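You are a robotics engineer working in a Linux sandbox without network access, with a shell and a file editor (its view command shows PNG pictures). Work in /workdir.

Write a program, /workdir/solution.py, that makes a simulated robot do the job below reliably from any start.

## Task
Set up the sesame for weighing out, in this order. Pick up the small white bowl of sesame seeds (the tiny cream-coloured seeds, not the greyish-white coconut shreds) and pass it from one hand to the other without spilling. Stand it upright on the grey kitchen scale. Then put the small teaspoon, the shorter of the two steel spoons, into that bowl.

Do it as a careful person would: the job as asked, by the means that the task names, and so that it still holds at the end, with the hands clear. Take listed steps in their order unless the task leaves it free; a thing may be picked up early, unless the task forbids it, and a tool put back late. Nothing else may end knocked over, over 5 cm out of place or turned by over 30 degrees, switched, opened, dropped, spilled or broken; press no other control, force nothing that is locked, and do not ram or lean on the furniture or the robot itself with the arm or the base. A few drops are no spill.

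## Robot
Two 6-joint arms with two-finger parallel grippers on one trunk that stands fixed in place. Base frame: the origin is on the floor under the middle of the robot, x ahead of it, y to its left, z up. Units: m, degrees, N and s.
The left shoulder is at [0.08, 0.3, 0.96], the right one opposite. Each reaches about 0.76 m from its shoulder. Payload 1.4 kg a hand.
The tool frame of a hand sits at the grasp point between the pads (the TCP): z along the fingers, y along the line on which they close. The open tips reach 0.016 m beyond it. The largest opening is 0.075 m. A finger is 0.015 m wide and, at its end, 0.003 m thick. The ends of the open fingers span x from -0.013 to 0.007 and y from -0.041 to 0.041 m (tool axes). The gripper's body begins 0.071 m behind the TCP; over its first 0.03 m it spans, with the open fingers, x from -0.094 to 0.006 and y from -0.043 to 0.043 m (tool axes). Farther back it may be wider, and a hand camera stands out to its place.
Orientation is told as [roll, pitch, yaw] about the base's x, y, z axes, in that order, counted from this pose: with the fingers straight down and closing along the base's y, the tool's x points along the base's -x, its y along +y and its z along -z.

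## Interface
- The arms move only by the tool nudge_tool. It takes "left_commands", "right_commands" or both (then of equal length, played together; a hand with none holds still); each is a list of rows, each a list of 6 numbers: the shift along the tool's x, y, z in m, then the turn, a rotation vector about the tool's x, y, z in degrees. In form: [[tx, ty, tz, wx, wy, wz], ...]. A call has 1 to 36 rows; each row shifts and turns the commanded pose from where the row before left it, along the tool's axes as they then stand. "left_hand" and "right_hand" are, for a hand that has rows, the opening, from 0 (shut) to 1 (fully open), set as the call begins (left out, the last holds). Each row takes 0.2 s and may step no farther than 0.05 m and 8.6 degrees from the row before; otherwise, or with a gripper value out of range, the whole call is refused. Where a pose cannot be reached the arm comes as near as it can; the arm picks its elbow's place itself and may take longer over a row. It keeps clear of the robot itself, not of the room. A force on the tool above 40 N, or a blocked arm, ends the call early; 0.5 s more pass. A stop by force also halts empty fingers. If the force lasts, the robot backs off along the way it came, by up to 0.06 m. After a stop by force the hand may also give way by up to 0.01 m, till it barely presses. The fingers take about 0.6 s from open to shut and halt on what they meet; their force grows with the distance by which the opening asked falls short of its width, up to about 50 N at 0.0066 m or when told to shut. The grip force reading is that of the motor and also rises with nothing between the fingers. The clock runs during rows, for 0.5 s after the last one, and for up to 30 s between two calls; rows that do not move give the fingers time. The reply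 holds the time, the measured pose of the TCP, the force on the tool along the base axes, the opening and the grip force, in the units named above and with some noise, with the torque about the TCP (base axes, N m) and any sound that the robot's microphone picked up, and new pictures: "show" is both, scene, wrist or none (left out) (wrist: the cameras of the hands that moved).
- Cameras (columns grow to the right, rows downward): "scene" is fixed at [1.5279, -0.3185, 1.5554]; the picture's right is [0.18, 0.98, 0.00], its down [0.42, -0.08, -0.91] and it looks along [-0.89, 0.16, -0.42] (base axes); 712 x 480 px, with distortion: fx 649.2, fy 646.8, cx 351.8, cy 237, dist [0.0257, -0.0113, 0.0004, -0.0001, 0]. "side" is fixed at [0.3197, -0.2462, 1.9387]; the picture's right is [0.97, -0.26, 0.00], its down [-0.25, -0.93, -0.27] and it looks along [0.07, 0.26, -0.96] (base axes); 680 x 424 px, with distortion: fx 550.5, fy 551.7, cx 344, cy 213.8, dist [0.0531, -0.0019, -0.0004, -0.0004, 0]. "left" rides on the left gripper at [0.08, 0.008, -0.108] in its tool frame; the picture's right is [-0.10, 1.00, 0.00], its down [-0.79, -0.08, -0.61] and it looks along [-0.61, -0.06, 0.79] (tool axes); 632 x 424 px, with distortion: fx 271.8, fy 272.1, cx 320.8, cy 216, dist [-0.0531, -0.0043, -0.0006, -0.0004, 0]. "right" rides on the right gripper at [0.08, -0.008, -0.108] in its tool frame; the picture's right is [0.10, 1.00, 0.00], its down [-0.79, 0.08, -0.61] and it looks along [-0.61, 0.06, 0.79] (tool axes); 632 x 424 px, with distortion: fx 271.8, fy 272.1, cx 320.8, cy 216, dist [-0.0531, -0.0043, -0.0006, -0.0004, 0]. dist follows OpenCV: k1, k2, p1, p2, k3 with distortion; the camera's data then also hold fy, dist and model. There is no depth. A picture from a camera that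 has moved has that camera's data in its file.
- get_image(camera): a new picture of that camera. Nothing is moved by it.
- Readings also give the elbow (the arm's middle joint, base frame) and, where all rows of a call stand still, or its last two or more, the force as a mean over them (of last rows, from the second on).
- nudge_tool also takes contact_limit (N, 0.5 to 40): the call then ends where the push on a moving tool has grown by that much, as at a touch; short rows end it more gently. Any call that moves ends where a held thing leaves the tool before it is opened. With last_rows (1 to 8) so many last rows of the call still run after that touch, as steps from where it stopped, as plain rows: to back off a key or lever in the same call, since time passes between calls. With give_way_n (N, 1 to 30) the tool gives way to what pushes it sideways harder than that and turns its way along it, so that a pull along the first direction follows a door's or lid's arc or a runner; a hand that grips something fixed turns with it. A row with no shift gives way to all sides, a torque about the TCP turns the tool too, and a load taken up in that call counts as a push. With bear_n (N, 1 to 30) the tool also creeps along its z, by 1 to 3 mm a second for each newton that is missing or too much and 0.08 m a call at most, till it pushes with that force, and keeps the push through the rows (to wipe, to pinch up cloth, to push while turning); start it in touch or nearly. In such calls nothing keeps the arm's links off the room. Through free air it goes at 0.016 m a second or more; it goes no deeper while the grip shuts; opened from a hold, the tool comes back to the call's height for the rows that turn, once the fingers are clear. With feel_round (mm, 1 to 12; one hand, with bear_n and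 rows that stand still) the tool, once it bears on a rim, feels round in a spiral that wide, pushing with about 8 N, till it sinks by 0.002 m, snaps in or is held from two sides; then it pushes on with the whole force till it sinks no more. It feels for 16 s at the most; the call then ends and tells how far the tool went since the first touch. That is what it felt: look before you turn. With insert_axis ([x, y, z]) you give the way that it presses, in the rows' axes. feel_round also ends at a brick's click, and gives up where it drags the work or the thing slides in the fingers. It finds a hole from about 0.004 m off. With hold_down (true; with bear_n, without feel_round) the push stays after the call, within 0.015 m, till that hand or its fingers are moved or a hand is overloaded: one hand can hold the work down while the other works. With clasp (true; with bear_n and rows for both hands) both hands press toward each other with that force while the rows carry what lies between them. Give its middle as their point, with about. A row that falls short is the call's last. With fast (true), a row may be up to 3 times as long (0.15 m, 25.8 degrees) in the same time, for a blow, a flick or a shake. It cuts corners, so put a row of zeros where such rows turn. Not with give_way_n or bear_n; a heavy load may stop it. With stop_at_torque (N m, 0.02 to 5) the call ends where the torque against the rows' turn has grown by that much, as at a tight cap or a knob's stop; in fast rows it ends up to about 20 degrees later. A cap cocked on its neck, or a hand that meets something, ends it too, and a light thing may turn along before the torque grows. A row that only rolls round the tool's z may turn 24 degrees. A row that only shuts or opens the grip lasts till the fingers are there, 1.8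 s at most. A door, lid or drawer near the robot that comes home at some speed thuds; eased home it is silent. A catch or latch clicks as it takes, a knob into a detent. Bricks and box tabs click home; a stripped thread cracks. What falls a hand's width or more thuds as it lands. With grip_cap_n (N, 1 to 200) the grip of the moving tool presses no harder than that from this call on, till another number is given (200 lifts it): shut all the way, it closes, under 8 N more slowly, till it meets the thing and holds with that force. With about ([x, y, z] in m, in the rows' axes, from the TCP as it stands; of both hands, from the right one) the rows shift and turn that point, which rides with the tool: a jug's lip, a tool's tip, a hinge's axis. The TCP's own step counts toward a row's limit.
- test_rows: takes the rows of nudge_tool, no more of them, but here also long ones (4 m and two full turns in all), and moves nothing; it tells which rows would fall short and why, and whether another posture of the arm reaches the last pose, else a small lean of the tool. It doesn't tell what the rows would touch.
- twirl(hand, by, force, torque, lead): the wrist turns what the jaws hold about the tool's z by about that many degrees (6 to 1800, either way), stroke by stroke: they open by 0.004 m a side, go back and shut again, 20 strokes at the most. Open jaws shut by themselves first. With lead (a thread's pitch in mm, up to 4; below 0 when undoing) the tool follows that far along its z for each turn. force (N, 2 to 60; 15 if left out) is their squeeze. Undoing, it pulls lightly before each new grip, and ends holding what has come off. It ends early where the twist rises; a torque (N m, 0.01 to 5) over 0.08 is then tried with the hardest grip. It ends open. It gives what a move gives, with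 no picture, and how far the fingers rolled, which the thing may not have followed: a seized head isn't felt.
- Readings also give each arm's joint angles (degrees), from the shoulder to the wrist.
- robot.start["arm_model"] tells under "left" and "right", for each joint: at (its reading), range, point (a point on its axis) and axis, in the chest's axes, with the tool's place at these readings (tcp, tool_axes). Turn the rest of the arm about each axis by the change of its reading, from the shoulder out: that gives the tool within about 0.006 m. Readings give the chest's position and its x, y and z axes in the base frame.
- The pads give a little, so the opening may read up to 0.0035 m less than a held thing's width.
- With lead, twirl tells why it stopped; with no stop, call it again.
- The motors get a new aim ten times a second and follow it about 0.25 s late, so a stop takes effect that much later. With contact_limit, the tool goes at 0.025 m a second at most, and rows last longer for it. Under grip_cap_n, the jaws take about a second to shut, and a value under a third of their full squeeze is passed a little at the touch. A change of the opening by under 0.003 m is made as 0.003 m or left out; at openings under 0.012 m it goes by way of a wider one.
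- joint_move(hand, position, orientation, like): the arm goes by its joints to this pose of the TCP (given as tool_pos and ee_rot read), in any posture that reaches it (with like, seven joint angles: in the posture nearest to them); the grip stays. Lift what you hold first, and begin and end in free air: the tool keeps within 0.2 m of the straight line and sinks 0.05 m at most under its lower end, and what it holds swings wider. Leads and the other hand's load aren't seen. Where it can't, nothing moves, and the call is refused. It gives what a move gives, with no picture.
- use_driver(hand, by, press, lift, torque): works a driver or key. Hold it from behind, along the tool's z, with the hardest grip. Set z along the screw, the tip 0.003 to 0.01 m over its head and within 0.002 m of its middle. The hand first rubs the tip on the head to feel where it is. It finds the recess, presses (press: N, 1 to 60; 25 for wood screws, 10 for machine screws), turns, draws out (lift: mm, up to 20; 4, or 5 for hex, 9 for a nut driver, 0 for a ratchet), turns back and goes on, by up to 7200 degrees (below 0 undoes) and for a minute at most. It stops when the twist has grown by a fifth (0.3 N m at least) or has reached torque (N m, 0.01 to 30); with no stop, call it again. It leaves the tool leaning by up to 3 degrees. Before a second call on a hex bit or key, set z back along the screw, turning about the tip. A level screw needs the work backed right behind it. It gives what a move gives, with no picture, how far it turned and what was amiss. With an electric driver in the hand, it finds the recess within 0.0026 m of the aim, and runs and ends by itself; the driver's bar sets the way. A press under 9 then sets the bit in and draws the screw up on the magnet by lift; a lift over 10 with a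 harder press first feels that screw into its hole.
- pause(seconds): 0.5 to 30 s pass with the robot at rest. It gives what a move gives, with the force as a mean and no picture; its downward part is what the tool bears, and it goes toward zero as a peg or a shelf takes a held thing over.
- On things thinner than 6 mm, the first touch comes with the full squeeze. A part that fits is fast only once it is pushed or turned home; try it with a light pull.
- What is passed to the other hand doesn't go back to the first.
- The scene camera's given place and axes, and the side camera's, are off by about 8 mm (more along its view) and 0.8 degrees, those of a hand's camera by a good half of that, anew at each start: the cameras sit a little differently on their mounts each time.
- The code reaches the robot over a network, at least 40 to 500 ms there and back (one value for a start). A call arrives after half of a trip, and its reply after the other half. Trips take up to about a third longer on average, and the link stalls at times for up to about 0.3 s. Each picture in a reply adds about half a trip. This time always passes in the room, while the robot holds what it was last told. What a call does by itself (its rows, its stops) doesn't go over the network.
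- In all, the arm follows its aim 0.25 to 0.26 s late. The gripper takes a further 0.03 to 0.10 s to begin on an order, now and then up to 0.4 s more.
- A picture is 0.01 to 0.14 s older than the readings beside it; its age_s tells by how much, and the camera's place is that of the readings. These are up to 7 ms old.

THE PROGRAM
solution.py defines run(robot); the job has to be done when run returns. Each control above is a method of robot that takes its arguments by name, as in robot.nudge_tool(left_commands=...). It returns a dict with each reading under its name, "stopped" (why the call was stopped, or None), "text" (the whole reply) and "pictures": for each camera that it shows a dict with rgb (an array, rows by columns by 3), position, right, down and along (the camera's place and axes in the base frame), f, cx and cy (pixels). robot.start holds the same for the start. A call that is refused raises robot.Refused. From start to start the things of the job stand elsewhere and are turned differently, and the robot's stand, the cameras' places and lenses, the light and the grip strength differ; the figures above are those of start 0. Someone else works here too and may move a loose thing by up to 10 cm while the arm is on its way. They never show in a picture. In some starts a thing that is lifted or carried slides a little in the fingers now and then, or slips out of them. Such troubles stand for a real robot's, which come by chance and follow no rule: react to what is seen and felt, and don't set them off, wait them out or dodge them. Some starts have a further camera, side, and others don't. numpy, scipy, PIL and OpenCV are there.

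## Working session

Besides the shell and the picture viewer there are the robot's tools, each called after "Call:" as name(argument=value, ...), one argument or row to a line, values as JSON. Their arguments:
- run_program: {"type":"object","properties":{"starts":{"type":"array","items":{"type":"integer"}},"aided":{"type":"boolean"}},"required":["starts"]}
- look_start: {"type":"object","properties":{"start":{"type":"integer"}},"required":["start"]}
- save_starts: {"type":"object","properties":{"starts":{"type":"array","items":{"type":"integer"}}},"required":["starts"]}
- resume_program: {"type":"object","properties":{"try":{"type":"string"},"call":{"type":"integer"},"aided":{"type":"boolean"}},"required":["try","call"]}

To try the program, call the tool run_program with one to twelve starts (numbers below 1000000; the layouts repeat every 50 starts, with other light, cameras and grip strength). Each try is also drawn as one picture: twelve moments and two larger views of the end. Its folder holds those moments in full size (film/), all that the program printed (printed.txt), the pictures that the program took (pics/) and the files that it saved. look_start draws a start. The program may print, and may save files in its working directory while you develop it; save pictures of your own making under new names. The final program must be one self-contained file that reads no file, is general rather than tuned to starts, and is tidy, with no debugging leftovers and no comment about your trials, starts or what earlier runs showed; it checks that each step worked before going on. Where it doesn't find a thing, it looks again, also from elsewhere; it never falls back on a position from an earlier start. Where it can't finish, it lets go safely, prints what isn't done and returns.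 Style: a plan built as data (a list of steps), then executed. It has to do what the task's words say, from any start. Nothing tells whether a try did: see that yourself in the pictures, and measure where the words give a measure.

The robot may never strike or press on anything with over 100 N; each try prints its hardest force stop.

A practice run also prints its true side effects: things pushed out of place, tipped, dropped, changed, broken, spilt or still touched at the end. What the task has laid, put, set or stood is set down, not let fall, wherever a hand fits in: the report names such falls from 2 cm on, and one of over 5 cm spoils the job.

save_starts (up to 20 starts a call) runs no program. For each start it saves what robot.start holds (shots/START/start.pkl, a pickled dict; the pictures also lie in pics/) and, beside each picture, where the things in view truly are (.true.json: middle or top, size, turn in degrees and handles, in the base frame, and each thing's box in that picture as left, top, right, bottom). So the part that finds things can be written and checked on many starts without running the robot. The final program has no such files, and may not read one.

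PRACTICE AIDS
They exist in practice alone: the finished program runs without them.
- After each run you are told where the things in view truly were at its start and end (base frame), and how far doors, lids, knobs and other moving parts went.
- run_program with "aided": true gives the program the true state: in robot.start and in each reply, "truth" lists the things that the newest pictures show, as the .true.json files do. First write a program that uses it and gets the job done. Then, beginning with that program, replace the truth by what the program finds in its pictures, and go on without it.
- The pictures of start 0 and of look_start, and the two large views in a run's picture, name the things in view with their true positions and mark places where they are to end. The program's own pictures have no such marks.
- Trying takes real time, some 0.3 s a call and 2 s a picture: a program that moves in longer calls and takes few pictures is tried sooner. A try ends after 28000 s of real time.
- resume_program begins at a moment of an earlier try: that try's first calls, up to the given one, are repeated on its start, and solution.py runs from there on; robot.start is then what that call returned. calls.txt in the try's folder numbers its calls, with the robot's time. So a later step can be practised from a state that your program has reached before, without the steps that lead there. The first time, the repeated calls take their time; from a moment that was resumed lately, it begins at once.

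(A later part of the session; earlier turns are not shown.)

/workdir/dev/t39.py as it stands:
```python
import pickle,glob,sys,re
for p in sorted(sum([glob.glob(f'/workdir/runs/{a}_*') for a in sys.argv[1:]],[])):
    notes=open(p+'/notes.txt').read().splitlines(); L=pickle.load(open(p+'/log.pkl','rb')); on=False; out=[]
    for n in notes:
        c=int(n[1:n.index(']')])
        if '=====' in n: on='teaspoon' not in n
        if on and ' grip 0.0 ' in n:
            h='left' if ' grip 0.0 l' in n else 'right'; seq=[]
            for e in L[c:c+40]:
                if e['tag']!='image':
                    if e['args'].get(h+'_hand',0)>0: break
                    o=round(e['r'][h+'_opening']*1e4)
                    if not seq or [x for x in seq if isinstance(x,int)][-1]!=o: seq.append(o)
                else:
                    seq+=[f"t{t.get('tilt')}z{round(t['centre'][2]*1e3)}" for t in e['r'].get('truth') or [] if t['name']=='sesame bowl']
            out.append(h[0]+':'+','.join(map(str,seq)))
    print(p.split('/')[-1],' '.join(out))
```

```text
truly, at the end (base frame, m): sesame bowl middle [0.46, -0.08, 0.943], turned -161.0 degrees; kitchen scale middle [0.457, -0.08, 0.909], turned 168.0 degrees; teaspoon middle [0.49, -0.045, 0.966], turned -132.0 degrees; walnut piece middle [0.654, 0.236, 0.93], turned -79.0 degrees; hob power key middle [0.684, -0.36, 0.906], slid to -0.0 (shut 0.0, open 0.002); hob minus key middle [0.684, -0.4, 0.906], slid to -0.0 (shut 0.0, open 0.002); walnut piece middle [0.674, 0.254, 0.929], turned -87.0 degrees; walnut piece middle [0.682, 0.269, 0.932], turned -64.0 degrees; hob plus key middle [0.684, -0.44, 0.906], slid to -0.0 (shut 0.0, open 0.002); walnut half middle [0.664, 0.219, 0.93], turned -99.0 degrees; walnut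 half middle [0.677, 0.233, 0.933], turned -91.0 degrees; walnut piece middle [0.693, 0.256, 0.927], turned -65.0 degrees; hob one zone key middle [0.684, -0.5, 0.906], slid to -0.0 (shut 0.0, open 0.002); walnut piece middle [0.672, 0.199, 0.927], turned -66.0 degrees; walnut half middle [0.687, 0.21, 0.932], turned -99.0 degrees; walnut piece middle [0.708, 0.255, 0.927], turned -91.0 degrees
truly, parts that move: kitchen scale tare button slides from 0 (shut) to 2 (open) mm: -0 at the start, -0 to -0 on the way, -0 at the end; right island unit drawer slides from 0 (shut) to 475 (open) mm: 0 at the start, 0 to 0 on the way, 0 at the end; hob power key slides from 0 (shut) to 2 (open) mm: -0 at the start, -0 to -0 on the way, -0 at the end; hob minus key slides from 0 (shut) to 2 (open) mm: -0 at the start, -0 to -0 on the way, -0 at the end; hob plus key slides from 0 (shut) to 2 (open) mm: -0 at the start, -0 to -0 on the way, -0 at the end; hob one zone key slides from 0 (shut) to 2 (open) mm: -0 at the start, -0 to -0 on the way, -0 at the end; hob two zone key slides from 0 (shut) to 2 (open) mm: -0 at the start, -0 to -0 on the way, -0 at the end; hob three zone key slides from 0 (shut) to 2 (open) mm: -0 at the start, -0 to -0 on the way, -0 at the end
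Could not pick up the teaspoon: the teaspoon has moved.
Could not pick up the teaspoon: the spoon is not where it was.
Could not pick up the teaspoon: the spoon is not where it was.
Could not pick up the teaspoon: the spoon is not where it was.
Could not pick up the teaspoon: the spoon is not where it was.
Could not pick up the teaspoon: the spoon is not where it was.
Done: the sesame bowl stands on the scale with the teaspoon in it.

start 82: the program ran to its end; ended at 300 s after 110 calls; force stops 0; side effects: spilled 5 ml or g; something was spilt; picture: runs/025_start82/film.png
truly, at the start (base frame, m): sesame bowl middle [0.687, 0.014, 0.925], turned -90.0 degrees; kitchen scale middle [0.457, -0.211, 0.909], turned -106.0 degrees; teaspoon middle [0.504, 0.098, 0.907], turned 62.0 degrees; kitchen scale tare button middle [0.359, -0.241, 0.919], slid to -0.0 (shut 0.0, open 0.002); right island unit drawer middle [0.602, -0.55, 0.779], slid to 0.0 (shut 0.0, open 0.475); walnut piece middle [0.654, 0.136, 0.93], turned -79.0 degrees; walnut piece middle [0.674, 0.154, 0.929], turned -87.0 degrees; walnut piece middle [0.682, 0.169, 0.932], turned -64.0 degrees; walnut half middle [0.664, 0.119, 0.93], turned -99.0 degrees; walnut half middle [0.677, 0.133, 0.933], turned -91.0 degrees; walnut piece middle [0.692, 0.166, 0.925], turned -88.0 degrees; walnut piece middle [0.693, 0.156, 0.927], turned -65.0 degrees; walnut piece middle [0.672, 0.099, 0.927], turned -66.0 degrees; hob plus key middle [0.684, -0.54, 0.906], slid to -0.0 (shut 0.0, open 0.002); walnut bowl middle [0.694, 0.129, 0.925], turned -90.0 degrees; walnut half middle [0.687, 0.11, 0.932], turned -99.0 degrees
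truly, at the end (base frame, m): sesame bowl middle [0.458, -0.21, 0.943], turned -164.0 degrees; kitchen scale middle [0.457, -0.211, 0.909], turned -106.0 degrees; teaspoon middle [0.428, -0.239, 0.966], turned 47.0 degrees; kitchen scale tare button middle [0.359, -0.241, 0.919], slid to -0.0 (shut 0.0, open 0.002); hob power key middle [0.684, -0.46, 0.906], slid to -0.0 (shut 0.0, open 0.002); hob minus key middle [0.684, -0.5, 0.906], slid to -0.0 (shut 0.0, open 0.002); hob plus key middle [0.684, -0.54, 0.906], slid to -0.0 (shut 0.0, open 0.002); walnut piece middle [0.654, 0.136, 0.93], turned -79.0 degrees; walnut piece middle [0.682, 0.169, 0.932], turned -64.0 degrees; walnut piece middle [0.674, 0.154, 0.929], turned -87.0 degrees; hob one zone key middle [0.684, -0.6, 0.906], slid to -0.0 (shut 0.0, open 0.002); walnut piece middle [0.692, 0.166, 0.925], turned -88.0 degrees; walnut half middle [0.677, 0.133, 0.933], turned -91.0 degrees; right island unit drawer middle [0.602, -0.55, 0.779], slid to 0.0 (shut 0.0, open 0.475); walnut half middle [0.664, 0.119, 0.93], turned -99.0 degrees; walnut piece middle [0.693, 0.156, 0.927], turned -65.0 degrees
truly, parts that move: kitchen scale tare button slides from 0 (shut) to 2 (open) mm: -0 at the start, -0 to -0 on the way, -0 at the end; right island unit drawer slides from 0 (shut) to 475 (open) mm: 0 at the start, 0 to 0 on the way, 0 at the end; hob plus key slides from 0 (shut) to 2 (open) mm: -0 at the start, -0 to -0 on the way, -0 at the end; hob one zone key slides from 0 (shut) to 2 (open) mm: -0 at the start, -0 to -0 on the way, -0 at the end; hob power key slides from 0 (shut) to 2 (open) mm: -0 at the start, -0 to -0 on the way, -0 at the end; hob minus key slides from 0 (shut) to 2 (open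) mm: -0 at the start, -0 to -0 on the way, -0 at the end
Done: the sesame bowl stands on the scale with the teaspoon in it.

start 83: the program ran to its end; ended at 280 s after 112 calls; force stops 0; side effects: none; picture: runs/025_start83/film.png
truly, at the start (base frame, m): sesame bowl middle [0.637, -0.036, 0.925], turned -90.0 degrees; kitchen scale middle [0.426, -0.174, 0.909], turned 169.0 degrees; teaspoon middle [0.472, 0.082, 0.907], turned 125.0 degrees; walnut piece middle [0.604, 0.086, 0.93], turned -79.0 degrees; walnut piece middle [0.624, 0.104, 0.929], turned -87.0 degrees; walnut piece middle [0.632, 0.119, 0.932], turned -64.0 degrees; walnut half middle [0.614, 0.069, 0.93], turned -99.0 degrees; walnut piece middle [0.642, 0.116, 0.925], turned -88.0 degrees; walnut half middle [0.627, 0.083, 0.933], turned -91.0 degrees; walnut piece middle [0.643, 0.106, 0.927], turned -65.0 degrees; kitchen scale tare button middle [0.389, -0.079, 0.919], slid to -0.0 (shut 0.0, open 0.002); walnut piece middle [0.662, 0.115, 0.928], turned -44.0 degrees; walnut piece middle [0.658, 0.105, 0.927], turned -91.0 degrees; walnut piece middle [0.622, 0.049, 0.927], turned -66.0 degrees; walnut bowl middle [0.644, 0.079, 0.925], turned -90.0 degrees; walnut piece middle [0.649, 0.082, 0.929], turned -97.0 degrees
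truly, at the end (base frame, m): sesame bowl middle [0.422, -0.174, 0.943], turned -54.0 degrees; kitchen scale middle [0.426, -0.174, 0.909], turned 169.0 degrees; teaspoon middle [0.444, -0.2, 0.966], turned 131.0 degrees; kitchen scale tare button middle [0.389, -0.079, 0.919], slid to -0.0 (shut 0.0, open 0.002); hob power key middle [0.634, -0.51, 0.906], slid to -0.0 (shut 0.0, open 0.002); hob minus key middle [0.634, -0.55, 0.906], slid to -0.0 (shut 0.0, open 0.002); hob plus key middle [0.634, -0.59, 0.906], slid to -0.0 (shut 0.0, open 0.002); walnut piece middle [0.632, 0.119, 0.932], turned -64.0 degrees; walnut piece middle [0.624, 0.104, 0.929], turned -87.0 degrees; walnut piece middle [0.604, 0.086, 0.93], turned -79.0 degrees; walnut piece middle [0.642, 0.116, 0.925], turned -88.0 degrees; hob one zone key middle [0.634, -0.65, 0.906], slid to -0.0 (shut 0.0, open 0.002); walnut piece middle [0.643, 0.106, 0.927], turned -65.0 degrees; walnut half middle [0.627, 0.083, 0.933], turned -91.0 degrees; walnut half middle [0.614, 0.069, 0.93], turned -99.0 degrees; walnut piece middle [0.662, 0.115, 0.928], turned -44.0 degrees
truly, parts that move: kitchen scale tare button slides from 0 (shut) to 2 (open) mm: -0 at the start, -0 to -0 on the way, -0 at the end; right island unit drawer slides from 0 (shut) to 475 (open) mm: 0 at the start, 0 to 0 on the way, 0 at the end; top left island unit drawer slides from 0 (shut) to 475 (open) mm: 0 at the start, 0 to 0 on the way, 0 at the end; hob power key slides from 0 (shut) to 2 (open) mm: -0 at the start, -0 to -0 on the way, -0 at the end; hob minus key slides from 0 (shut) to 2 (open) mm: -0 at the start, -0 to -0 on the way, -0 at the end; hob plus key slides from 0 (shut) to 2 (open) mm: -0 at the start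, -0 to -0 on the way, -0 at the end; hob one zone key slides from 0 (shut) to 2 (open) mm: -0 at the start, -0 to -0 on the way, -0 at the end
Done: the sesame bowl stands on the scale with the teaspoon in it.

start 84: the program ran to its end; ended at 304 s after 119 calls; force stops 0; side effects: none; picture: runs/025_start84/film.png
truly, at the start (base frame, m): sesame bowl middle [0.687, 0.064, 0.925], turned -90.0 degrees; kitchen scale middle [0.429, -0.112, 0.909], turned -1.0 degrees; teaspoon middle [0.557, 0.236, 0.907], turned 76.0 degrees; kitchen scale tare button middle [0.482, -0.199, 0.919], slid to -0.0 (shut 0.0, open 0.002); walnut piece middle [0.654, 0.186, 0.93], turned -79.0 degrees; right island unit drawer middle [0.602, -0.5, 0.779], slid to 0.0 (shut 0.0, open 0.475); walnut piece middle [0.66, 0.187, 0.926], turned -87.0 degrees; walnut piece middle [0.674, 0.204, 0.929], turned -87.0 degrees; walnut half middle [0.664, 0.169, 0.93], turned -99.0 degrees; walnut half middle [0.67, 0.186, 0.922], turned 44.0 degrees; walnut piece middle [0.682, 0.219, 0.932], turned -64.0 degrees; walnut half middle [0.677, 0.183, 0.933], turned -91.0 degrees; walnut piece middle [0.682, 0.195, 0.918], turned 143.0 degrees; walnut half middle [0.681, 0.183, 0.911], turned -97.0 degrees; hob power key middle [0.684, -0.41, 0.906], slid to -0.0 (shut 0.0, open 0.002); walnut piece middle [0.672, 0.149, 0.927], turned -66.0 degrees
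truly, at the end (base frame, m): sesame bowl middle [0.427, -0.109, 0.943], turned -142.0 degrees; kitchen scale middle [0.429, -0.112, 0.909], turned -1.0 degrees; teaspoon middle [0.394, -0.125, 0.966], turned 29.0 degrees; kitchen scale tare button middle [0.482, -0.199, 0.919], slid to -0.0 (shut 0.0, open 0.002); hob power key middle [0.684, -0.41, 0.906], slid to -0.0 (shut 0.0, open 0.002); hob minus key middle [0.684, -0.45, 0.906], slid to -0.0 (shut 0.0, open 0.002); hob plus key middle [0.684, -0.49, 0.906], slid to -0.0 (shut 0.0, open 0.002); walnut piece middle [0.654, 0.186, 0.93], turned -79.0 degrees; walnut piece middle [0.674, 0.204, 0.929], turned -87.0 degrees; walnut piece middle [0.66, 0.187, 0.926], turned -87.0 degrees; walnut piece middle [0.682, 0.219, 0.932], turned -64.0 degrees; walnut half middle [0.664, 0.169, 0.93], turned -99.0 degrees; walnut half middle [0.67, 0.186, 0.922], turned 44.0 degrees; walnut half middle [0.677, 0.183, 0.933], turned -91.0 degrees; hob one zone key middle [0.684, -0.55, 0.906], slid to -0.0 (shut 0.0, open 0.002); walnut piece middle [0.692, 0.216, 0.925], turned -88.0 degrees
truly, parts that move: kitchen scale tare button slides from 0 (shut) to 2 (open) mm: -0 at the start, -0 to -0 on the way, -0 at the end; right island unit drawer slides from 0 (shut) to 475 (open) mm: 0 at the start, 0 to 0 on the way, 0 at the end; hob power key slides from 0 (shut) to 2 (open) mm: -0 at the start, -0 to -0 on the way, -0 at the end; hob minus key slides from 0 (shut) to 2 (open) mm: -0 at the start, -0 to -0 on the way, -0 at the end; hob plus key slides from 0 (shut) to 2 (open) mm: -0 at the start, -0 to -0 on the way, -0 at the end; hob one zone key slides from 0 (shut) to 2 (open) mm: -0 at the start, -0 to -0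 on the way, -0 at the end
Done: the sesame bowl stands on the scale with the teaspoon in it.

start 85: the program ran to its end; ended at 333 s after 129 calls; force stops 0; side effects: none; picture: runs/025_start85/film.png
truly, at the start (base frame, m): sesame bowl middle [0.687, 0.014, 0.925], turned -90.0 degrees; kitchen scale middle [0.479, -0.238, 0.909], turned 136.0 degrees; teaspoon middle [0.494, 0.132, 0.907], turned 113.0 degrees; kitchen scale tare button middle [0.498, -0.138, 0.919], slid to -0.0 (shut 0.0, open 0.002); walnut piece middle [0.654, 0.136, 0.93], turned -79.0 degrees; walnut piece middle [0.674, 0.154, 0.929], turned -87.0 degrees; walnut piece middle [0.682, 0.169, 0.932], turned -64.0 degrees; walnut half middle [0.664, 0.119, 0.93], turned -99.0 degrees; walnut half middle [0.677, 0.133, 0.933], turned -91.0 degrees; walnut piece middle [0.693, 0.156, 0.927], turned -65.0 degrees; walnut piece middle [0.672, 0.099, 0.927], turned -66.0 degrees; walnut bowl middle [0.694, 0.129, 0.925], turned -90.0 degrees; walnut piece middle [0.708, 0.155, 0.927], turned -91.0 degrees; walnut half middle [0.687, 0.11, 0.932], turned -99.0 degrees; walnut piece middle [0.712, 0.165, 0.928], turned -44.0 degrees; walnut piece middle [0.699, 0.132, 0.929], turned -97.0 degrees
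truly, at the end (base frame, m): sesame bowl middle [0.48, -0.237, 0.943], turned -152.0 degrees; kitchen scale middle [0.479, -0.238, 0.909], turned 137.0 degrees; teaspoon middle [0.472, -0.261, 0.964], turned 74.0 degrees; kitchen scale tare button middle [0.498, -0.138, 0.919], slid to -0.0 (shut 0.0, open 0.002); hob power key middle [0.684, -0.46, 0.906], slid to -0.0 (shut 0.0, open 0.002); hob minus key middle [0.684, -0.5, 0.906], slid to -0.0 (shut 0.0, open 0.002); hob plus key middle [0.684, -0.54, 0.906], slid to -0.0 (shut 0.0, open 0.002); walnut piece middle [0.654, 0.136, 0.93], turned -79.0 degrees; walnut piece middle [0.682, 0.169, 0.932], turned -63.0 degrees; walnut piece middle [0.674, 0.154, 0.929], turned -87.0 degrees; walnut half middle [0.677, 0.133, 0.933], turned -91.0 degrees; walnut half middle [0.664, 0.119, 0.93], turned -99.0 degrees; walnut piece middle [0.693, 0.156, 0.927], turned -65.0 degrees; hob one zone key middle [0.684, -0.6, 0.906], slid to -0.0 (shut 0.0, open 0.002); walnut piece middle [0.712, 0.165, 0.928], turned -44.0 degrees; walnut piece middle [0.708, 0.155, 0.927], turned -91.0 degrees
truly, parts that move: kitchen scale tare button slides from 0 (shut) to 2 (open) mm: -0 at the start, -0 to -0 on the way, -0 at the end; hob power key slides from 0 (shut) to 2 (open) mm: -0 at the start, -0 to -0 on the way, -0 at the end; right island unit drawer slides from 0 (shut) to 475 (open) mm: 0 at the start, 0 to 0 on the way, 0 at the end; hob minus key slides from 0 (shut) to 2 (open) mm: -0 at the start, -0 to -0 on the way, -0 at the end; hob plus key slides from 0 (shut) to 2 (open) mm: -0 at the start, -0 to -0 on the way, -0 at the end; hob one zone key slides from 0 (shut) to 2 (open) mm: -0 at the start, -0 to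 -0 on the way, -0 at the end; hob two zone key slides from 0 (shut) to 2 (open) mm: -0 at the start, -0 to -0 on the way, -0 at the end
Could not pick up the teaspoon: the spoon is not where it was.
Done: the sesame bowl stands on the scale with the teaspoon in it.

start 86: the program ran to its end; ended at 355 s after 141 calls; force stops 0; side effects: none; picture: runs/025_start86/film.png
truly, at the start (base frame, m): sesame bowl middle [0.687, 0.064, 0.925], turned -90.0 degrees; kitchen scale middle [0.449, -0.079, 0.909], turned 38.0 degrees; teaspoon middle [0.376, 0.147, 0.907], turned -77.0 degrees; kitchen scale tare button middle [0.546, -0.112, 0.919], slid to -0.0 (shut 0.0, open 0.002); walnut piece middle [0.654, 0.186, 0.93], turned -79.0 degrees; right island unit drawer middle [0.602, -0.5, 0.779], slid to 0.0 (shut 0.0, open 0.475); walnut piece middle [0.674, 0.204, 0.929], turned -87.0 degrees; walnut half middle [0.664, 0.169, 0.93], turned -99.0 degrees; walnut piece middle [0.682, 0.219, 0.932], turned -64.0 degrees; walnut half middle [0.677, 0.183, 0.933], turned -91.0 degrees; hob power key middle [0.684, -0.41, 0.906], slid to -0.0 (shut 0.0, open 0.002); walnut piece middle [0.672, 0.149, 0.927], turned -66.0 degrees; walnut piece middle [0.692, 0.216, 0.925], turned -88.0 degrees; walnut piece middle [0.693, 0.206, 0.927], turned -65.0 degrees; walnut bowl middle [0.694, 0.179, 0.925], turned -90.0 degrees; walnut half middle [0.687, 0.16, 0.932], turned -99.0 degrees
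truly, at the end (base frame, m): sesame bowl middle [0.45, -0.081, 0.943], turned -131.0 degrees; kitchen scale middle [0.449, -0.079, 0.909], turned 38.0 degrees; teaspoon middle [0.476, -0.049, 0.966], turned -129.0 degrees; kitchen scale tare button middle [0.546, -0.112, 0.919], slid to -0.0 (shut 0.0, open 0.002); walnut piece middle [0.654, 0.186, 0.93], turned -79.0 degrees; hob power key middle [0.684, -0.41, 0.906], slid to -0.0 (shut 0.0, open 0.002); hob minus key middle [0.684, -0.45, 0.906], slid to -0.0 (shut 0.0, open 0.002); walnut piece middle [0.674, 0.204, 0.929], turned -87.0 degrees; walnut piece middle [0.682, 0.219, 0.932], turned -64.0 degrees; hob plus key middle [0.684, -0.49, 0.906], slid to -0.0 (shut 0.0, open 0.002); walnut half middle [0.664, 0.169, 0.93], turned -99.0 degrees; walnut half middle [0.677, 0.183, 0.933], turned -91.0 degrees; walnut piece middle [0.692, 0.216, 0.925], turned -88.0 degrees; walnut piece middle [0.693, 0.206, 0.927], turned -65.0 degrees; hob one zone key middle [0.684, -0.55, 0.906], slid to -0.0 (shut 0.0, open 0.002); walnut piece middle [0.672, 0.149, 0.927], turned -66.0 degrees
truly, parts that move: kitchen scale tare button slides from 0 (shut) to 2 (open) mm: -0 at the start, -0 to -0 on the way, -0 at the end; right island unit drawer slides from 0 (shut) to 475 (open) mm: 0 at the start, 0 to 0 on the way, 0 at the end; hob power key slides from 0 (shut) to 2 (open) mm: -0 at the start, -0 to -0 on the way, -0 at the end; hob plus key slides from 0 (shut) to 2 (open) mm: -0 at the start, -0 to -0 on the way, -0 at the end; hob one zone key slides from 0 (shut) to 2 (open) mm: -0 at the start, -0 to -0 on the way, -0 at the end; hob minus key slides from 0 (shut) to 2 (open) mm: -0 at the start, -0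 to -0 on the way, -0 at the end
Could not pick up the teaspoon: the spoon is not where it was.
Done: the sesame bowl stands on the scale with the teaspoon in it.

start 87: the program ran to its end; ended at 266 s after 108 calls; force stops 0; side effects: none; picture: runs/025_start87/film.png
truly, at the start (base frame, m): sesame bowl middle [0.637, 0.014, 0.925], turned -90.0 degrees; kitchen scale middle [0.411, -0.133, 0.909], turned -149.0 degrees; teaspoon middle [0.414, 0.143, 0.907], turned 5.0 degrees; walnut piece middle [0.604, 0.136, 0.93], turned -79.0 degrees; walnut piece middle [0.624, 0.154, 0.929], turned -87.0 degrees; walnut piece middle [0.632, 0.169, 0.932], turned -64.0 degrees; walnut half middle [0.614, 0.119, 0.93], turned -99.0 degrees; walnut half middle [0.627, 0.133, 0.933], turned -91.0 degrees; walnut piece middle [0.642, 0.166, 0.925], turned -88.0 degrees; walnut piece middle [0.643, 0.156, 0.927], turned -65.0 degrees; walnut piece middle [0.622, 0.099, 0.927], turned -66.0 degrees; walnut bowl middle [0.644, 0.129, 0.925], turned -90.0 degrees; walnut piece middle [0.658, 0.155, 0.927], turned -91.0 degrees; walnut piece middle [0.662, 0.165, 0.928], turned -44.0 degrees; walnut half middle [0.637, 0.11, 0.932], turned -99.0 degrees; kitchen scale tare button middle [0.32, -0.087, 0.919], slid to -0.0 (shut 0.0, open 0.002)
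truly, at the end (base frame, m): sesame bowl middle [0.409, -0.134, 0.943], turned -69.0 degrees; kitchen scale middle [0.411, -0.133, 0.909], turned -149.0 degrees; teaspoon middle [0.374, -0.161, 0.966], turned 42.0 degrees; hob power key middle [0.634, -0.46, 0.906], slid to -0.0 (shut 0.0, open 0.002); kitchen scale tare button middle [0.32, -0.087, 0.919], slid to -0.0 (shut 0.0, open 0.002); hob minus key middle [0.634, -0.5, 0.906], slid to -0.0 (shut 0.0, open 0.002); hob plus key middle [0.634, -0.54, 0.906], slid to -0.0 (shut 0.0, open 0.002); walnut piece middle [0.632, 0.169, 0.932], turned -63.0 degrees; walnut piece middle [0.604, 0.136, 0.93], turned -79.0 degrees; walnut piece middle [0.624, 0.155, 0.929], turned -87.0 degrees; hob one zone key middle [0.634, -0.6, 0.906], slid to -0.0 (shut 0.0, open 0.002); walnut piece middle [0.642, 0.166, 0.925], turned -88.0 degrees; walnut piece middle [0.643, 0.156, 0.927], turned -65.0 degrees; walnut half middle [0.627, 0.133, 0.933], turned -91.0 degrees; walnut half middle [0.614, 0.12, 0.93], turned -99.0 degrees; walnut piece middle [0.662, 0.165, 0.928], turned -43.0 degrees
truly, parts that move: kitchen scale tare button slides from 0 (shut) to 2 (open) mm: -0 at the start, -0 to -0 on the way, -0 at the end; right island unit drawer slides from 0 (shut) to 475 (open) mm: 0 at the start, 0 to 0 on the way, 0 at the end; hob power key slides from 0 (shut) to 2 (open) mm: -0 at the start, -0 to -0 on the way, -0 at the end; hob minus key slides from 0 (shut) to 2 (open) mm: -0 at the start, -0 to -0 on the way, -0 at the end; hob plus key slides from 0 (shut) to 2 (open) mm: -0 at the start, -0 to -0 on the way, -0 at the end; hob one zone key slides from 0 (shut) to 2 (open) mm: -0 at the start, -0 to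 -0 on the way, -0 at the end
Done: the sesame bowl stands on the scale with the teaspoon in it.

start 88: the program ran to its end; ended at 273 s after 109 calls; force stops 0; side effects: none; picture: runs/025_start88/film.png
truly, at the start (base frame, m): sesame bowl middle [0.616, -0.004, 0.925], turned -2.0 degrees; kitchen scale middle [0.446, -0.204, 0.909], turned 177.0 degrees; teaspoon middle [0.459, 0.083, 0.907], turned 92.0 degrees; kitchen scale tare button middle [0.395, -0.116, 0.919], slid to -0.0 (shut 0.0, open 0.002); walnut piece middle [0.654, 0.136, 0.93], turned -79.0 degrees; walnut piece middle [0.66, 0.137, 0.926], turned -87.0 degrees; walnut piece middle [0.674, 0.154, 0.929], turned -87.0 degrees; walnut half middle [0.67, 0.136, 0.922], turned 44.0 degrees; walnut piece middle [0.682, 0.169, 0.932], turned -64.0 degrees; walnut half middle [0.664, 0.119, 0.93], turned -99.0 degrees; walnut piece middle [0.682, 0.145, 0.918], turned 143.0 degrees; walnut half middle [0.677, 0.133, 0.933], turned -91.0 degrees; walnut piece middle [0.692, 0.166, 0.925], turned -88.0 degrees; walnut piece middle [0.693, 0.156, 0.927], turned -65.0 degrees; walnut piece middle [0.672, 0.099, 0.927], turned -66.0 degrees; walnut bowl middle [0.694, 0.129, 0.925], turned -90.0 degrees
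truly, at the end (base frame, m): sesame bowl middle [0.446, -0.202, 0.943], turned -24.0 degrees; kitchen scale middle [0.446, -0.204, 0.909], turned 177.0 degrees; teaspoon middle [0.44, -0.23, 0.966], turned 87.0 degrees; kitchen scale tare button middle [0.395, -0.116, 0.919], slid to -0.0 (shut 0.0, open 0.002); hob power key middle [0.684, -0.46, 0.906], slid to -0.0 (shut 0.0, open 0.002); hob minus key middle [0.684, -0.5, 0.906], slid to -0.0 (shut 0.0, open 0.002); hob plus key middle [0.684, -0.54, 0.906], slid to -0.0 (shut 0.0, open 0.002); walnut piece middle [0.654, 0.136, 0.93], turned -79.0 degrees; walnut piece middle [0.682, 0.169, 0.932], turned -64.0 degrees; walnut piece middle [0.674, 0.154, 0.929], turned -87.0 degrees; walnut piece middle [0.66, 0.137, 0.926], turned -87.0 degrees; right island unit drawer middle [0.602, -0.55, 0.779], slid to 0.0 (shut 0.0, open 0.475); walnut piece middle [0.692, 0.166, 0.925], turned -88.0 degrees; walnut half middle [0.67, 0.136, 0.922], turned 44.0 degrees; walnut half middle [0.677, 0.133, 0.933], turned -91.0 degrees
truly, parts that move: kitchen scale tare button slides from 0 (shut) to 2 (open) mm: -0 at the start, -0 to -0 on the way, -0 at the end; hob power key slides from 0 (shut) to 2 (open) mm: -0 at the start, -0 to -0 on the way, -0 at the end; right island unit drawer slides from 0 (shut) to 475 (open) mm: 0 at the start, 0 to 0 on the way, 0 at the end; hob minus key slides from 0 (shut) to 2 (open) mm: -0 at the start, -0 to -0 on the way, -0 at the end; hob plus key slides from 0 (shut) to 2 (open) mm: -0 at the start, -0 to -0 on the way, -0 at the end; hob one zone key slides from 0 (shut) to 2 (open) mm: -0 at the start, -0 to -0 on the way, -0 at the end
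Done: the sesame bowl stands on the scale with the teaspoon in it.

start 89: the program ran to its end; ended at 373 s after 127 calls; force stops 0; side effects: none; picture: runs/025_start89/film.png
truly, at the start (base frame, m): sesame bowl middle [0.687, 0.014, 0.925], turned -90.0 degrees; kitchen scale middle [0.455, -0.207, 0.909], turned -163.0 degrees; teaspoon middle [0.556, 0.107, 0.907], turned -59.0 degrees; kitchen scale tare button middle [0.377, -0.141, 0.919], slid to -0.0 (shut 0.0, open 0.002); walnut piece middle [0.654, 0.136, 0.93], turned -79.0 degrees; walnut piece middle [0.66, 0.137, 0.926], turned -87.0 degrees; walnut piece middle [0.674, 0.154, 0.929], turned -87.0 degrees; walnut piece middle [0.682, 0.169, 0.932], turned -64.0 degrees; walnut half middle [0.664, 0.119, 0.93], turned -99.0 degrees; right island unit drawer middle [0.602, -0.55, 0.779], slid to 0.0 (shut 0.0, open 0.475); walnut half middle [0.677, 0.133, 0.933], turned -91.0 degrees; walnut piece middle [0.692, 0.166, 0.925], turned -88.0 degrees; hob power key middle [0.684, -0.46, 0.906], slid to -0.0 (shut 0.0, open 0.002); walnut piece middle [0.693, 0.156, 0.927], turned -65.0 degrees; walnut piece middle [0.672, 0.099, 0.927], turned -66.0 degrees; walnut bowl middle [0.694, 0.129, 0.925], turned -90.0 degrees
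truly, at the end (base frame, m): sesame bowl middle [0.453, -0.204, 0.943], turned -148.0 degrees; kitchen scale middle [0.455, -0.207, 0.909], turned -163.0 degrees; teaspoon middle [0.471, -0.164, 0.966], turned -114.0 degrees; kitchen scale tare button middle [0.377, -0.141, 0.919], slid to -0.0 (shut 0.0, open 0.002); hob power key middle [0.684, -0.46, 0.906], slid to -0.0 (shut 0.0, open 0.002); hob minus key middle [0.684, -0.5, 0.906], slid to -0.0 (shut 0.0, open 0.002); hob plus key middle [0.684, -0.54, 0.906], slid to -0.0 (shut 0.0, open 0.002); walnut piece middle [0.654, 0.136, 0.93], turned -79.0 degrees; walnut piece middle [0.682, 0.169, 0.932], turned -64.0 degrees; walnut piece middle [0.674, 0.154, 0.929], turned -87.0 degrees; walnut piece middle [0.66, 0.137, 0.926], turned -87.0 degrees; walnut piece middle [0.692, 0.166, 0.925], turned -88.0 degrees; walnut half middle [0.677, 0.133, 0.933], turned -91.0 degrees; walnut half middle [0.664, 0.119, 0.93], turned -99.0 degrees; walnut piece middle [0.693, 0.156, 0.927], turned -65.0 degrees; right island unit drawer middle [0.602, -0.55, 0.779], slid to 0.0 (shut 0.0, open 0.475)
truly, parts that move: kitchen scale tare button slides from 0 (shut) to 2 (open) mm: -0 at the start, -0 to -0 on the way, -0 at the end; right island unit drawer slides from 0 (shut) to 475 (open) mm: 0 at the start, 0 to 0 on the way, 0 at the end; hob power key slides from 0 (shut) to 2 (open) mm: -0 at the start, -0 to -0 on the way, -0 at the end; hob minus key slides from 0 (shut) to 2 (open) mm: -0 at the start, -0 to -0 on the way, -0 at the end; hob plus key slides from 0 (shut) to 2 (open) mm: -0 at the start, -0 to -0 on the way, -0 at the end; hob one zone key slides from 0 (shut) to 2 (open) mm: -0 at the start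, -0 to -0 on the way, -0 at the end
Could not pick up the teaspoon: the spoon is not where it was.
Done: the sesame bowl stands on the scale with the teaspoon in it.
```

```bash
cd /workdir; cat dev/nt.sh; dev/nt.sh runs/025_start82 | cut -c1-260 | sed -n 1,90p
```

```text
#!/bin/bash
# nt.sh run [from] [to] : condensed notes
awk -F'[][]' -v a=${2:-0} -v b=${3:-9999} '$2>=a && $2<=b' /workdir/runs/$1/notes.txt | grep -v '      took' | sed -e 's/array(//g; s/  */ /g; s/,z\[0.9, 0.91[48]\]//g; s/\[ /[/g; s/ \]/]/g' | cut -c1-230awk: fatal: cannot open file `/workdir/runs/runs/025_start82/notes.txt' for reading: No such file or directory
```

View /workdir/runs/025_start82/film.png

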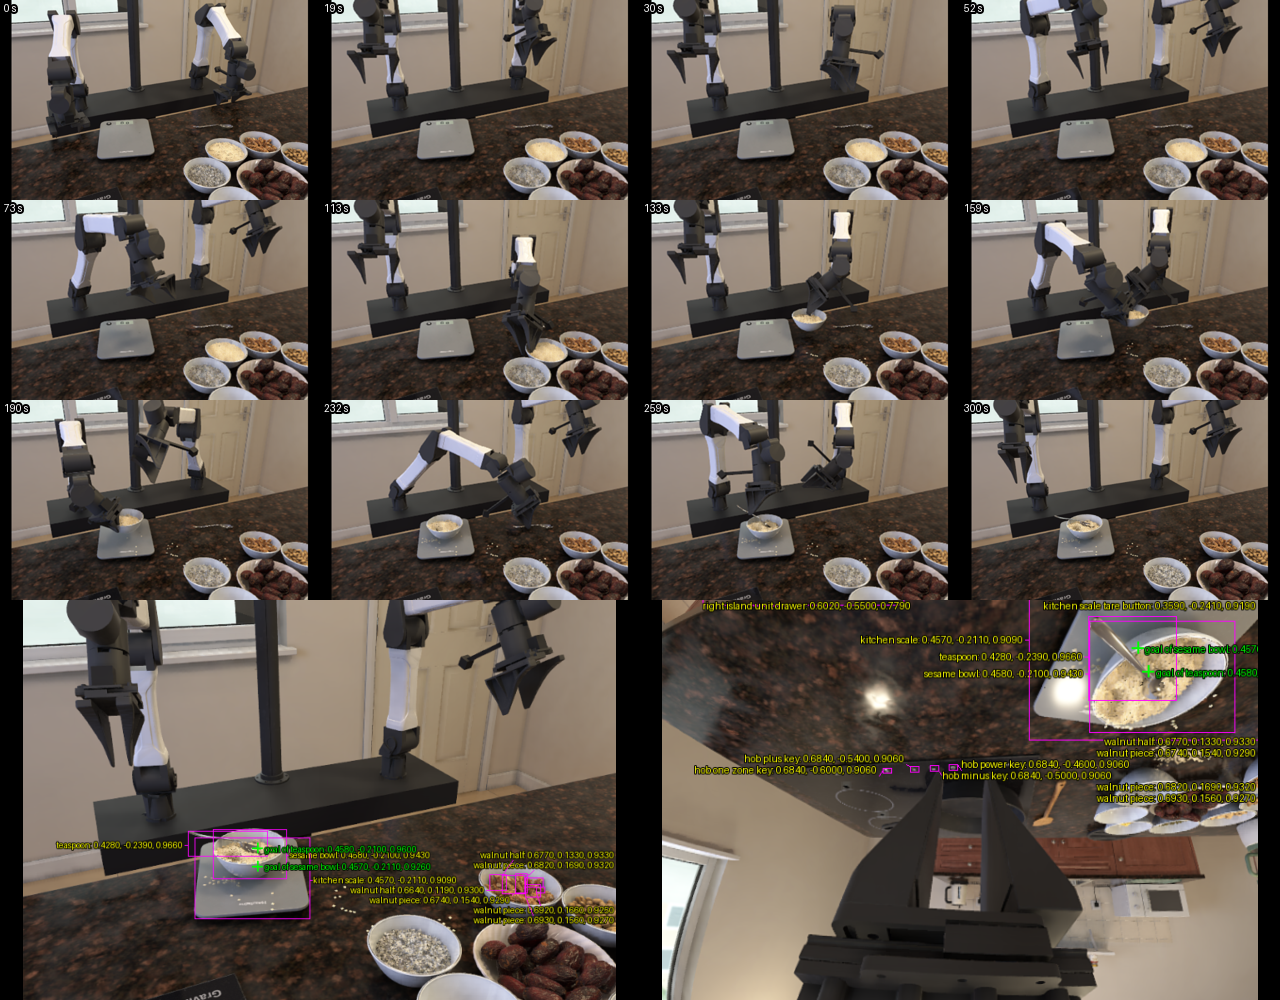

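```bash
cd /workdir && dev/nt.sh 025_start82 34 78; python dev/t39.py 025
```

```text
[38] note scale ([0.457, -0.216, 0.918]), 72)
[38] note bowl ([0.6895, 0.0045, 0.9485]), 0)
[38] note spoon ([0.5085, 0.0927, 0.9]), 60)
[38] ===== pick up the bowl t 79.2
[39] travel l p=[0.6309 -0.037 0.9823] q=[31 55 40 30 83 -38] F=[-5.9, 2.5, -0.4] o=0.0277
[41] look left True drift [1.4 3.5 -2.4] [0.5 0.1 0.1] bowl=[0.687, 0.014, 0.925],y-90.0,t0,z[0.9, 0.949] scale=[0.457, -0.211, 0.909],y-106.0,t0 teaspoon=[0.504, 0.098, 0.907],y62.0,t0
[41] see_bowl True 0.85 [0.6907 0.0039 0.9485] tilt [0. 0.]
[42] glide l p=[0.6522 -0.0261 0.9312] q=[29 59 44 22 82 -39] F=[-5.3, 1.9, 1.6] o=0.0278 err=[2.6 0.3 -0.5] [0. -0.1 -0.1]
[43] settle l p=[0.6538 -0.0254 0.9311] q=[29 59 44 22 82 -39] F=[-3.3, 1.4, 1.0] o=0.0277 err=[1. -0.4 -0.4] [0.1 0.1 -0.1]
[44] grip 0.0 l p=[0.6551 -0.0246 0.9308] q=[29 59 44 22 82 -39] F=[-7.1, 3.7, 0.8] o=0.007
[45] glide l p=[0.6369 -0.0339 0.9516] q=[31 57 42 28 83 -38] F=[0.3, 0.6, -4.8] o=0.007 err=[0.3 -2.1 19.1] [-0.8 -1.4 0.2]
[46] settle l p=[0.6363 -0.0352 0.9704] q=[31 56 40 29 83 -38] F=[8.9, -4.4, -1.3] o=0.007 err=[0.8 -0.8 0.3] [-0.1 -0.4 -0.3]
[47] ===== pass the bowl to the other hand t 123.4
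[49] glide l p=[0.4347 -0.042 0.9626] q=[32 29 83 40 41 -87] F=[-2.6, 0.0, -6.1] o=0.0043 err=[1.6 -2. 8.1] [-0.8 -0.9 -0.4]
[50] settle l p=[0.4367 -0.0433 0.97] q=[32 29 82 40 41 -87] F=[1.0, -0.4, -3.0] o=0.0043 err=[-0.5 -0.7 0.7] [-0.2 -0.1 -0.]
[51] travel r p=[0.5154 -0.1247 1.0234] q=[11 40 46 70 58 -5] F=[-6.7, -1.0, -2.7] o=0.0283
[53] look right True drift [1.8 -2.5 1.1] [-0.1 -0.1 -0.4] bowl=[0.478, -0.066, 0.956],y-166.0,t4,z[0.926, 0.985] scale=[0.457, -0.211, 0.909],y-106.0,t0 teaspoon=[0.504, 0.098, 0.907],y62.0,t0
[54] see_bowl True 0.98 [0.4809 -0.0695 0.9799] tilt [-1.5 2.7]
[55] glide l p=[0.4346 -0.0376 0.9794] q=[33 26 83 40 45 -80] F=[4.7, -1.1, -2.2] o=0.0043 err=[-1.3 -0.3 2.6] [-0.1 -0.3 -0.]
[55] settle l p=[0.4346 -0.0376 0.9794] q=[33 26 83 40 45 -80] F=[4.7, -1.1, -2.2] o=0.0043 err=[-1.3 -0.3 2.6] [-0.1 -0.3 -0.]
[57] look right True drift [1.9 -2.2 0.8] [-0.2 -0.2 -0.5] bowl=[0.478, -0.055, 0.962],y-161.0,t1,z[0.936, 0.987] scale=[0.457, -0.211, 0.909],y-106.0,t0 teaspoon=[0.504, 0.098, 0.907],y62.0,t0
[58] see_bowl True 0.99 [0.4808 -0.0597 0.9859] tilt [-0.6 0.2]
[59] glide r p=[0.5032 -0.1007 0.9662] q=[15 35 68 51 59 -1] F=[6.4, 0.7, 0.9] o=0.0283 err=[-0.5 0.5 2.2] [0. -0.2 0.3]
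[60] settle r p=[0.503 -0.1007 0.9668] q=[14 35 68 51 59 -2] F=[-0.7, -0.3, -2.2] o=0.0283 err=[-0.3 0.5 1.6] [0. -0.1 -0.]
[61] grip 0.0 r p=[0.5027 -0.0997 0.9675] q=[15 35 68 51 59 -3] F=[-1.3, -0.5, 0.2] o=0.0052
[64] grip 0.028 l p=[0.4354 -0.0382 0.9826] q=[33 26 83 39 45 -80] F=[3.2, -0.2, 0.9] o=0.0282
[65] glide l p=[0.4235 -0.0322 1.0337] q=[33 23 76 49 45 -80] F=[0.0, 0.7, -1.7] o=0.0282 err=[-1.6 0.1 -0.3] [0.2 0.2 0.2]
[66] ===== stand the bowl on the scale t 168.9
[67] travel l p=[0.3693 0.3834 1.1152] q=[-15 0 75 76 90 0] F=[2.3, 0.3, 1.5] o=0.0282
[68] glide r p=[0.4818 -0.2567 0.9674] q=[-6 31 72 66 52 -27] F=[-1.8, 1.0, -0.3] o=0.005 err=[-2.1 0.7 3.3] [0.5 0.1 -0.]
[69] settle r p=[0.4798 -0.256 0.9679] q=[-6 31 72 66 52 -27] F=[-0.4, 1.4, -1.7] o=0.005 err=[-0.1 0. 2.8] [0.3 -0.3 -0.1]
[70] travel l p=[0.486 -0.1183 1.1377] q=[49 34 47 40 94 -63] F=[-1.3, 2.5, -0.1] o=0.075
[72] look left True drift [1.6 1.4 -3.8] [0.7 0. -0.] bowl=[0.457, -0.207, 0.963],y-162.0,t1,z[0.937, 0.989] scale=[0.457, -0.211, 0.909],y-106.0,t0 teaspoon=[0.504, 0.098, 0.907],y62.0,t0
[73] see_bowl True 0.98 [0.4572 -0.2142 0.9877] tilt [-0.5 -0.5]
[73] note scale ([0.457, -0.216, 0.918]), 72)
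[74] glide r p=[0.4793 -0.2574 0.9563] q=[-6 32 73 65 52 -28] F=[1.4, 0.2, -0.1] o=0.005 err=[1. -0.3 -0.7] [-0.2 -0. 0.]
[74] settle r p=[0.4793 -0.2574 0.9563] q=[-6 32 73 65 52 -28] F=[1.4, 0.2, -0.1] o=0.005 err=[1. -0.3 -0.7] [-0.2 -0. 0.]
[75] glide r p=[0.4796 -0.2575 0.9479] q=[-6 32 75 63 52 -28] F=[1.1, -0.1, 0.8] o=0.005 err=[0.6 -0.2 -1.3] [-0.2 0.1 -0.1]
[76] glide r p=[0.4796 -0.2574 0.9474] q=[-6 32 75 63 52 -28] F=[-6.8, 2.1, 0.0] o=0.0048 err=[0.6 -0.3 -0.8] [-0.1 0. -0.2]
[76] note bowl ([0.457 , -0.216 , 0.9665]), -58)
[78] grip 0.028 r p=[0.4787 -0.2569 0.9475] q=[-6 32 75 64 52 -28] F=[-3.4, 1.3, 0.9] o=0.0278
025_start13 l:59,60,59,t2z958,t2z959 r:53,52,t2z965,51,52
025_start75 l:56,t2z966 r:56,t1z967
025_start80 l:64,61,64,61,t3z961 r:58,t1z964
025_start81 l:59,62,59,62,59,t2z961,t2z962,t2z962,62 r:54,t1z963
025_start82 l:70,69,43,t4z956,t1z962,41,42 r:52,51,50,48,t1z963,50,48
025_start83 r:57,55,53,t6z963,55,t1z963,53,55 l:57,52,t4z958,53,52
025_start84 l:62,t6z966,t1z964,57 r:73,70,73,70,t3z968
025_start85 l:59,t7z962,t0z964 r:53,t1z970
025_start86 l:57,58,57,58,57,t6z965,58,57,58,57,t1z964,58 r:56,55,53,52,t1z969,53,52
025_start87 r:54,t2z965 l:58,54,t2z961
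025_start88 l:54,57,54,57,54,t1z965 r:57,t1z963
025_start89 l:59,t6z966,t1z965 r:60,59,58,t2z966
```

```bash
cd /workdir && ls runs/025_start82/film runs/025_start82/pics | head -70; cat dev/pics.py dev/crops.py; python - <<'EOF'
import cv2,glob,numpy as np
f=sorted(glob.glob('/workdir/runs/025_start82/film/*'))
print(f)
EOF
```

```text
runs/025_start82/film:
00_0s.png
01_19s.png
02_30s.png
03_52s.png
04_73s.png
05_113s.png
06_133s.png
07_159s.png
08_190s.png
09_232s.png
10_259s.png
11_300s.png

runs/025_start82/pics:
000_left.json
000_left.png
000_right.json
000_right.png
000_scene.json
000_scene.png
000_side.json
000_side.png
009_left.json
009_left.png
013_left.json
013_left.png
017_left.json
017_left.png
021_left.json
021_left.png
026_left.json
026_left.png
031_right.json
031_right.png
035_right.json
035_right.png
039_right.json
039_right.png
043_right.json
043_right.png
048_right.json
048_right.png
054_left.json
054_left.png
070_right.json
070_right.png
074_right.json
074_right.png
094_left.json
094_left.png
104_left.json
104_left.png
109_right.json
109_right.png
112_right.json
112_right.png
121_right.json
121_right.png
124_left.json
124_left.png
138_left.json
138_left.png
from common import *; import sys
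L=pickle.load(open(f'/workdir/runs/{sys.argv[1]}/log.pkl','rb')); ims=[]
for i in map(int,sys.argv[2:]):
    im=np.array(list(L[i]['r']['pictures'].values())[0]['rgb']).copy(); cv2.putText(im,str(i),(5,415),0,.8,(255,255,0),2); ims.append(im)
save('a.png',tile(ims,2))
"""crops.py run calls... : crops round the sesame bowl"""
from common import *; import sys
def crop(r,label,size=300):
    cam,p=list(r['pictures'].items())[0]; T=tr(r,'sesame bowl'); im=np.array(p['rgb'])
    if T is None: return np.zeros((size,size,3),np.uint8)
    uv=proj(p,circle(np.array(T['centre'])+[0,0,.02],.08)); uv=uv[np.isfinite(uv).all(1)]
    c=(uv.min(0)+uv.max(0))/2; h=(uv.max(0)-uv.min(0)).max()/2; s=size/(2*h)
    o=cv2.warpAffine(im,np.array([[s,0,size/2-s*c[0]],[0,s,size/2-s*c[1]]]),(size,size),flags=cv2.INTER_CUBIC)
    cv2.putText(o,f"{label}{cam[0]} t{T['tilt']}",(3,14),0,.5,(255,255,0),1); return o
if __name__=='__main__':
    ims=[]
    for spec in sys.argv[1:]:
        run,calls=spec.split(':'); L=pickle.load(open(f'/workdir/runs/{run}/log.pkl','rb'))
        idx=[i for i,e in enumerate(L) if e['r'].get('pictures') and int(calls.split('-')[0])<=i<=int(calls.split('-')[1])] if '-' in calls else map(int,calls.split(','))
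        ims+=[crop(L[i]['r'],str(i)) for i in idx]
    save('a.png',tile(ims,5))
['/workdir/runs/025_start82/film/00_0s.png', '/workdir/runs/025_start82/film/01_19s.png', '/workdir/runs/025_start82/film/02_30s.png', '/workdir/runs/025_start82/film/03_52s.png', '/workdir/runs/025_start82/film/04_73s.png', '/workdir/runs/025_start82/film/05_113s.png', '/workdir/runs/025_start82/film/06_133s.png', '/workdir/runs/025_start82/film/07_159s.png', '/workdir/runs/025_start82/film/08_190s.png', '/workdir/runs/025_start82/film/09_232s.png', '/workdir/runs/025_start82/film/10_259s.png', '/workdir/runs/025_start82/film/11_300s.png']
```

```bash
cd /workdir && python - <<'EOF'
import cv2,glob,numpy as np
f=sorted(glob.glob('/workdir/runs/025_start82/film/*'))
ims=[]
for i in (5,6,7,8):
    im=cv2.imread(f[i]); h,w=im.shape[:2]; c=im[int(h*.42):int(h*.92),int(w*.25):int(w*.85)]; ims.append(cv2.resize(c,(700,400),interpolation=cv2.INTER_CUBIC))
L=[cv2.resize(cv2.imread(f'/workdir/runs/025_start82/pics/{n}.png'),(700,470)) for n in ('070_right','094_left')]
cv2.imwrite('view/a.png',np.vstack([np.hstack(ims[:2]),np.hstack(ims[2:]),np.hstack(L)]))
EOF
```

```text
(no output)
```

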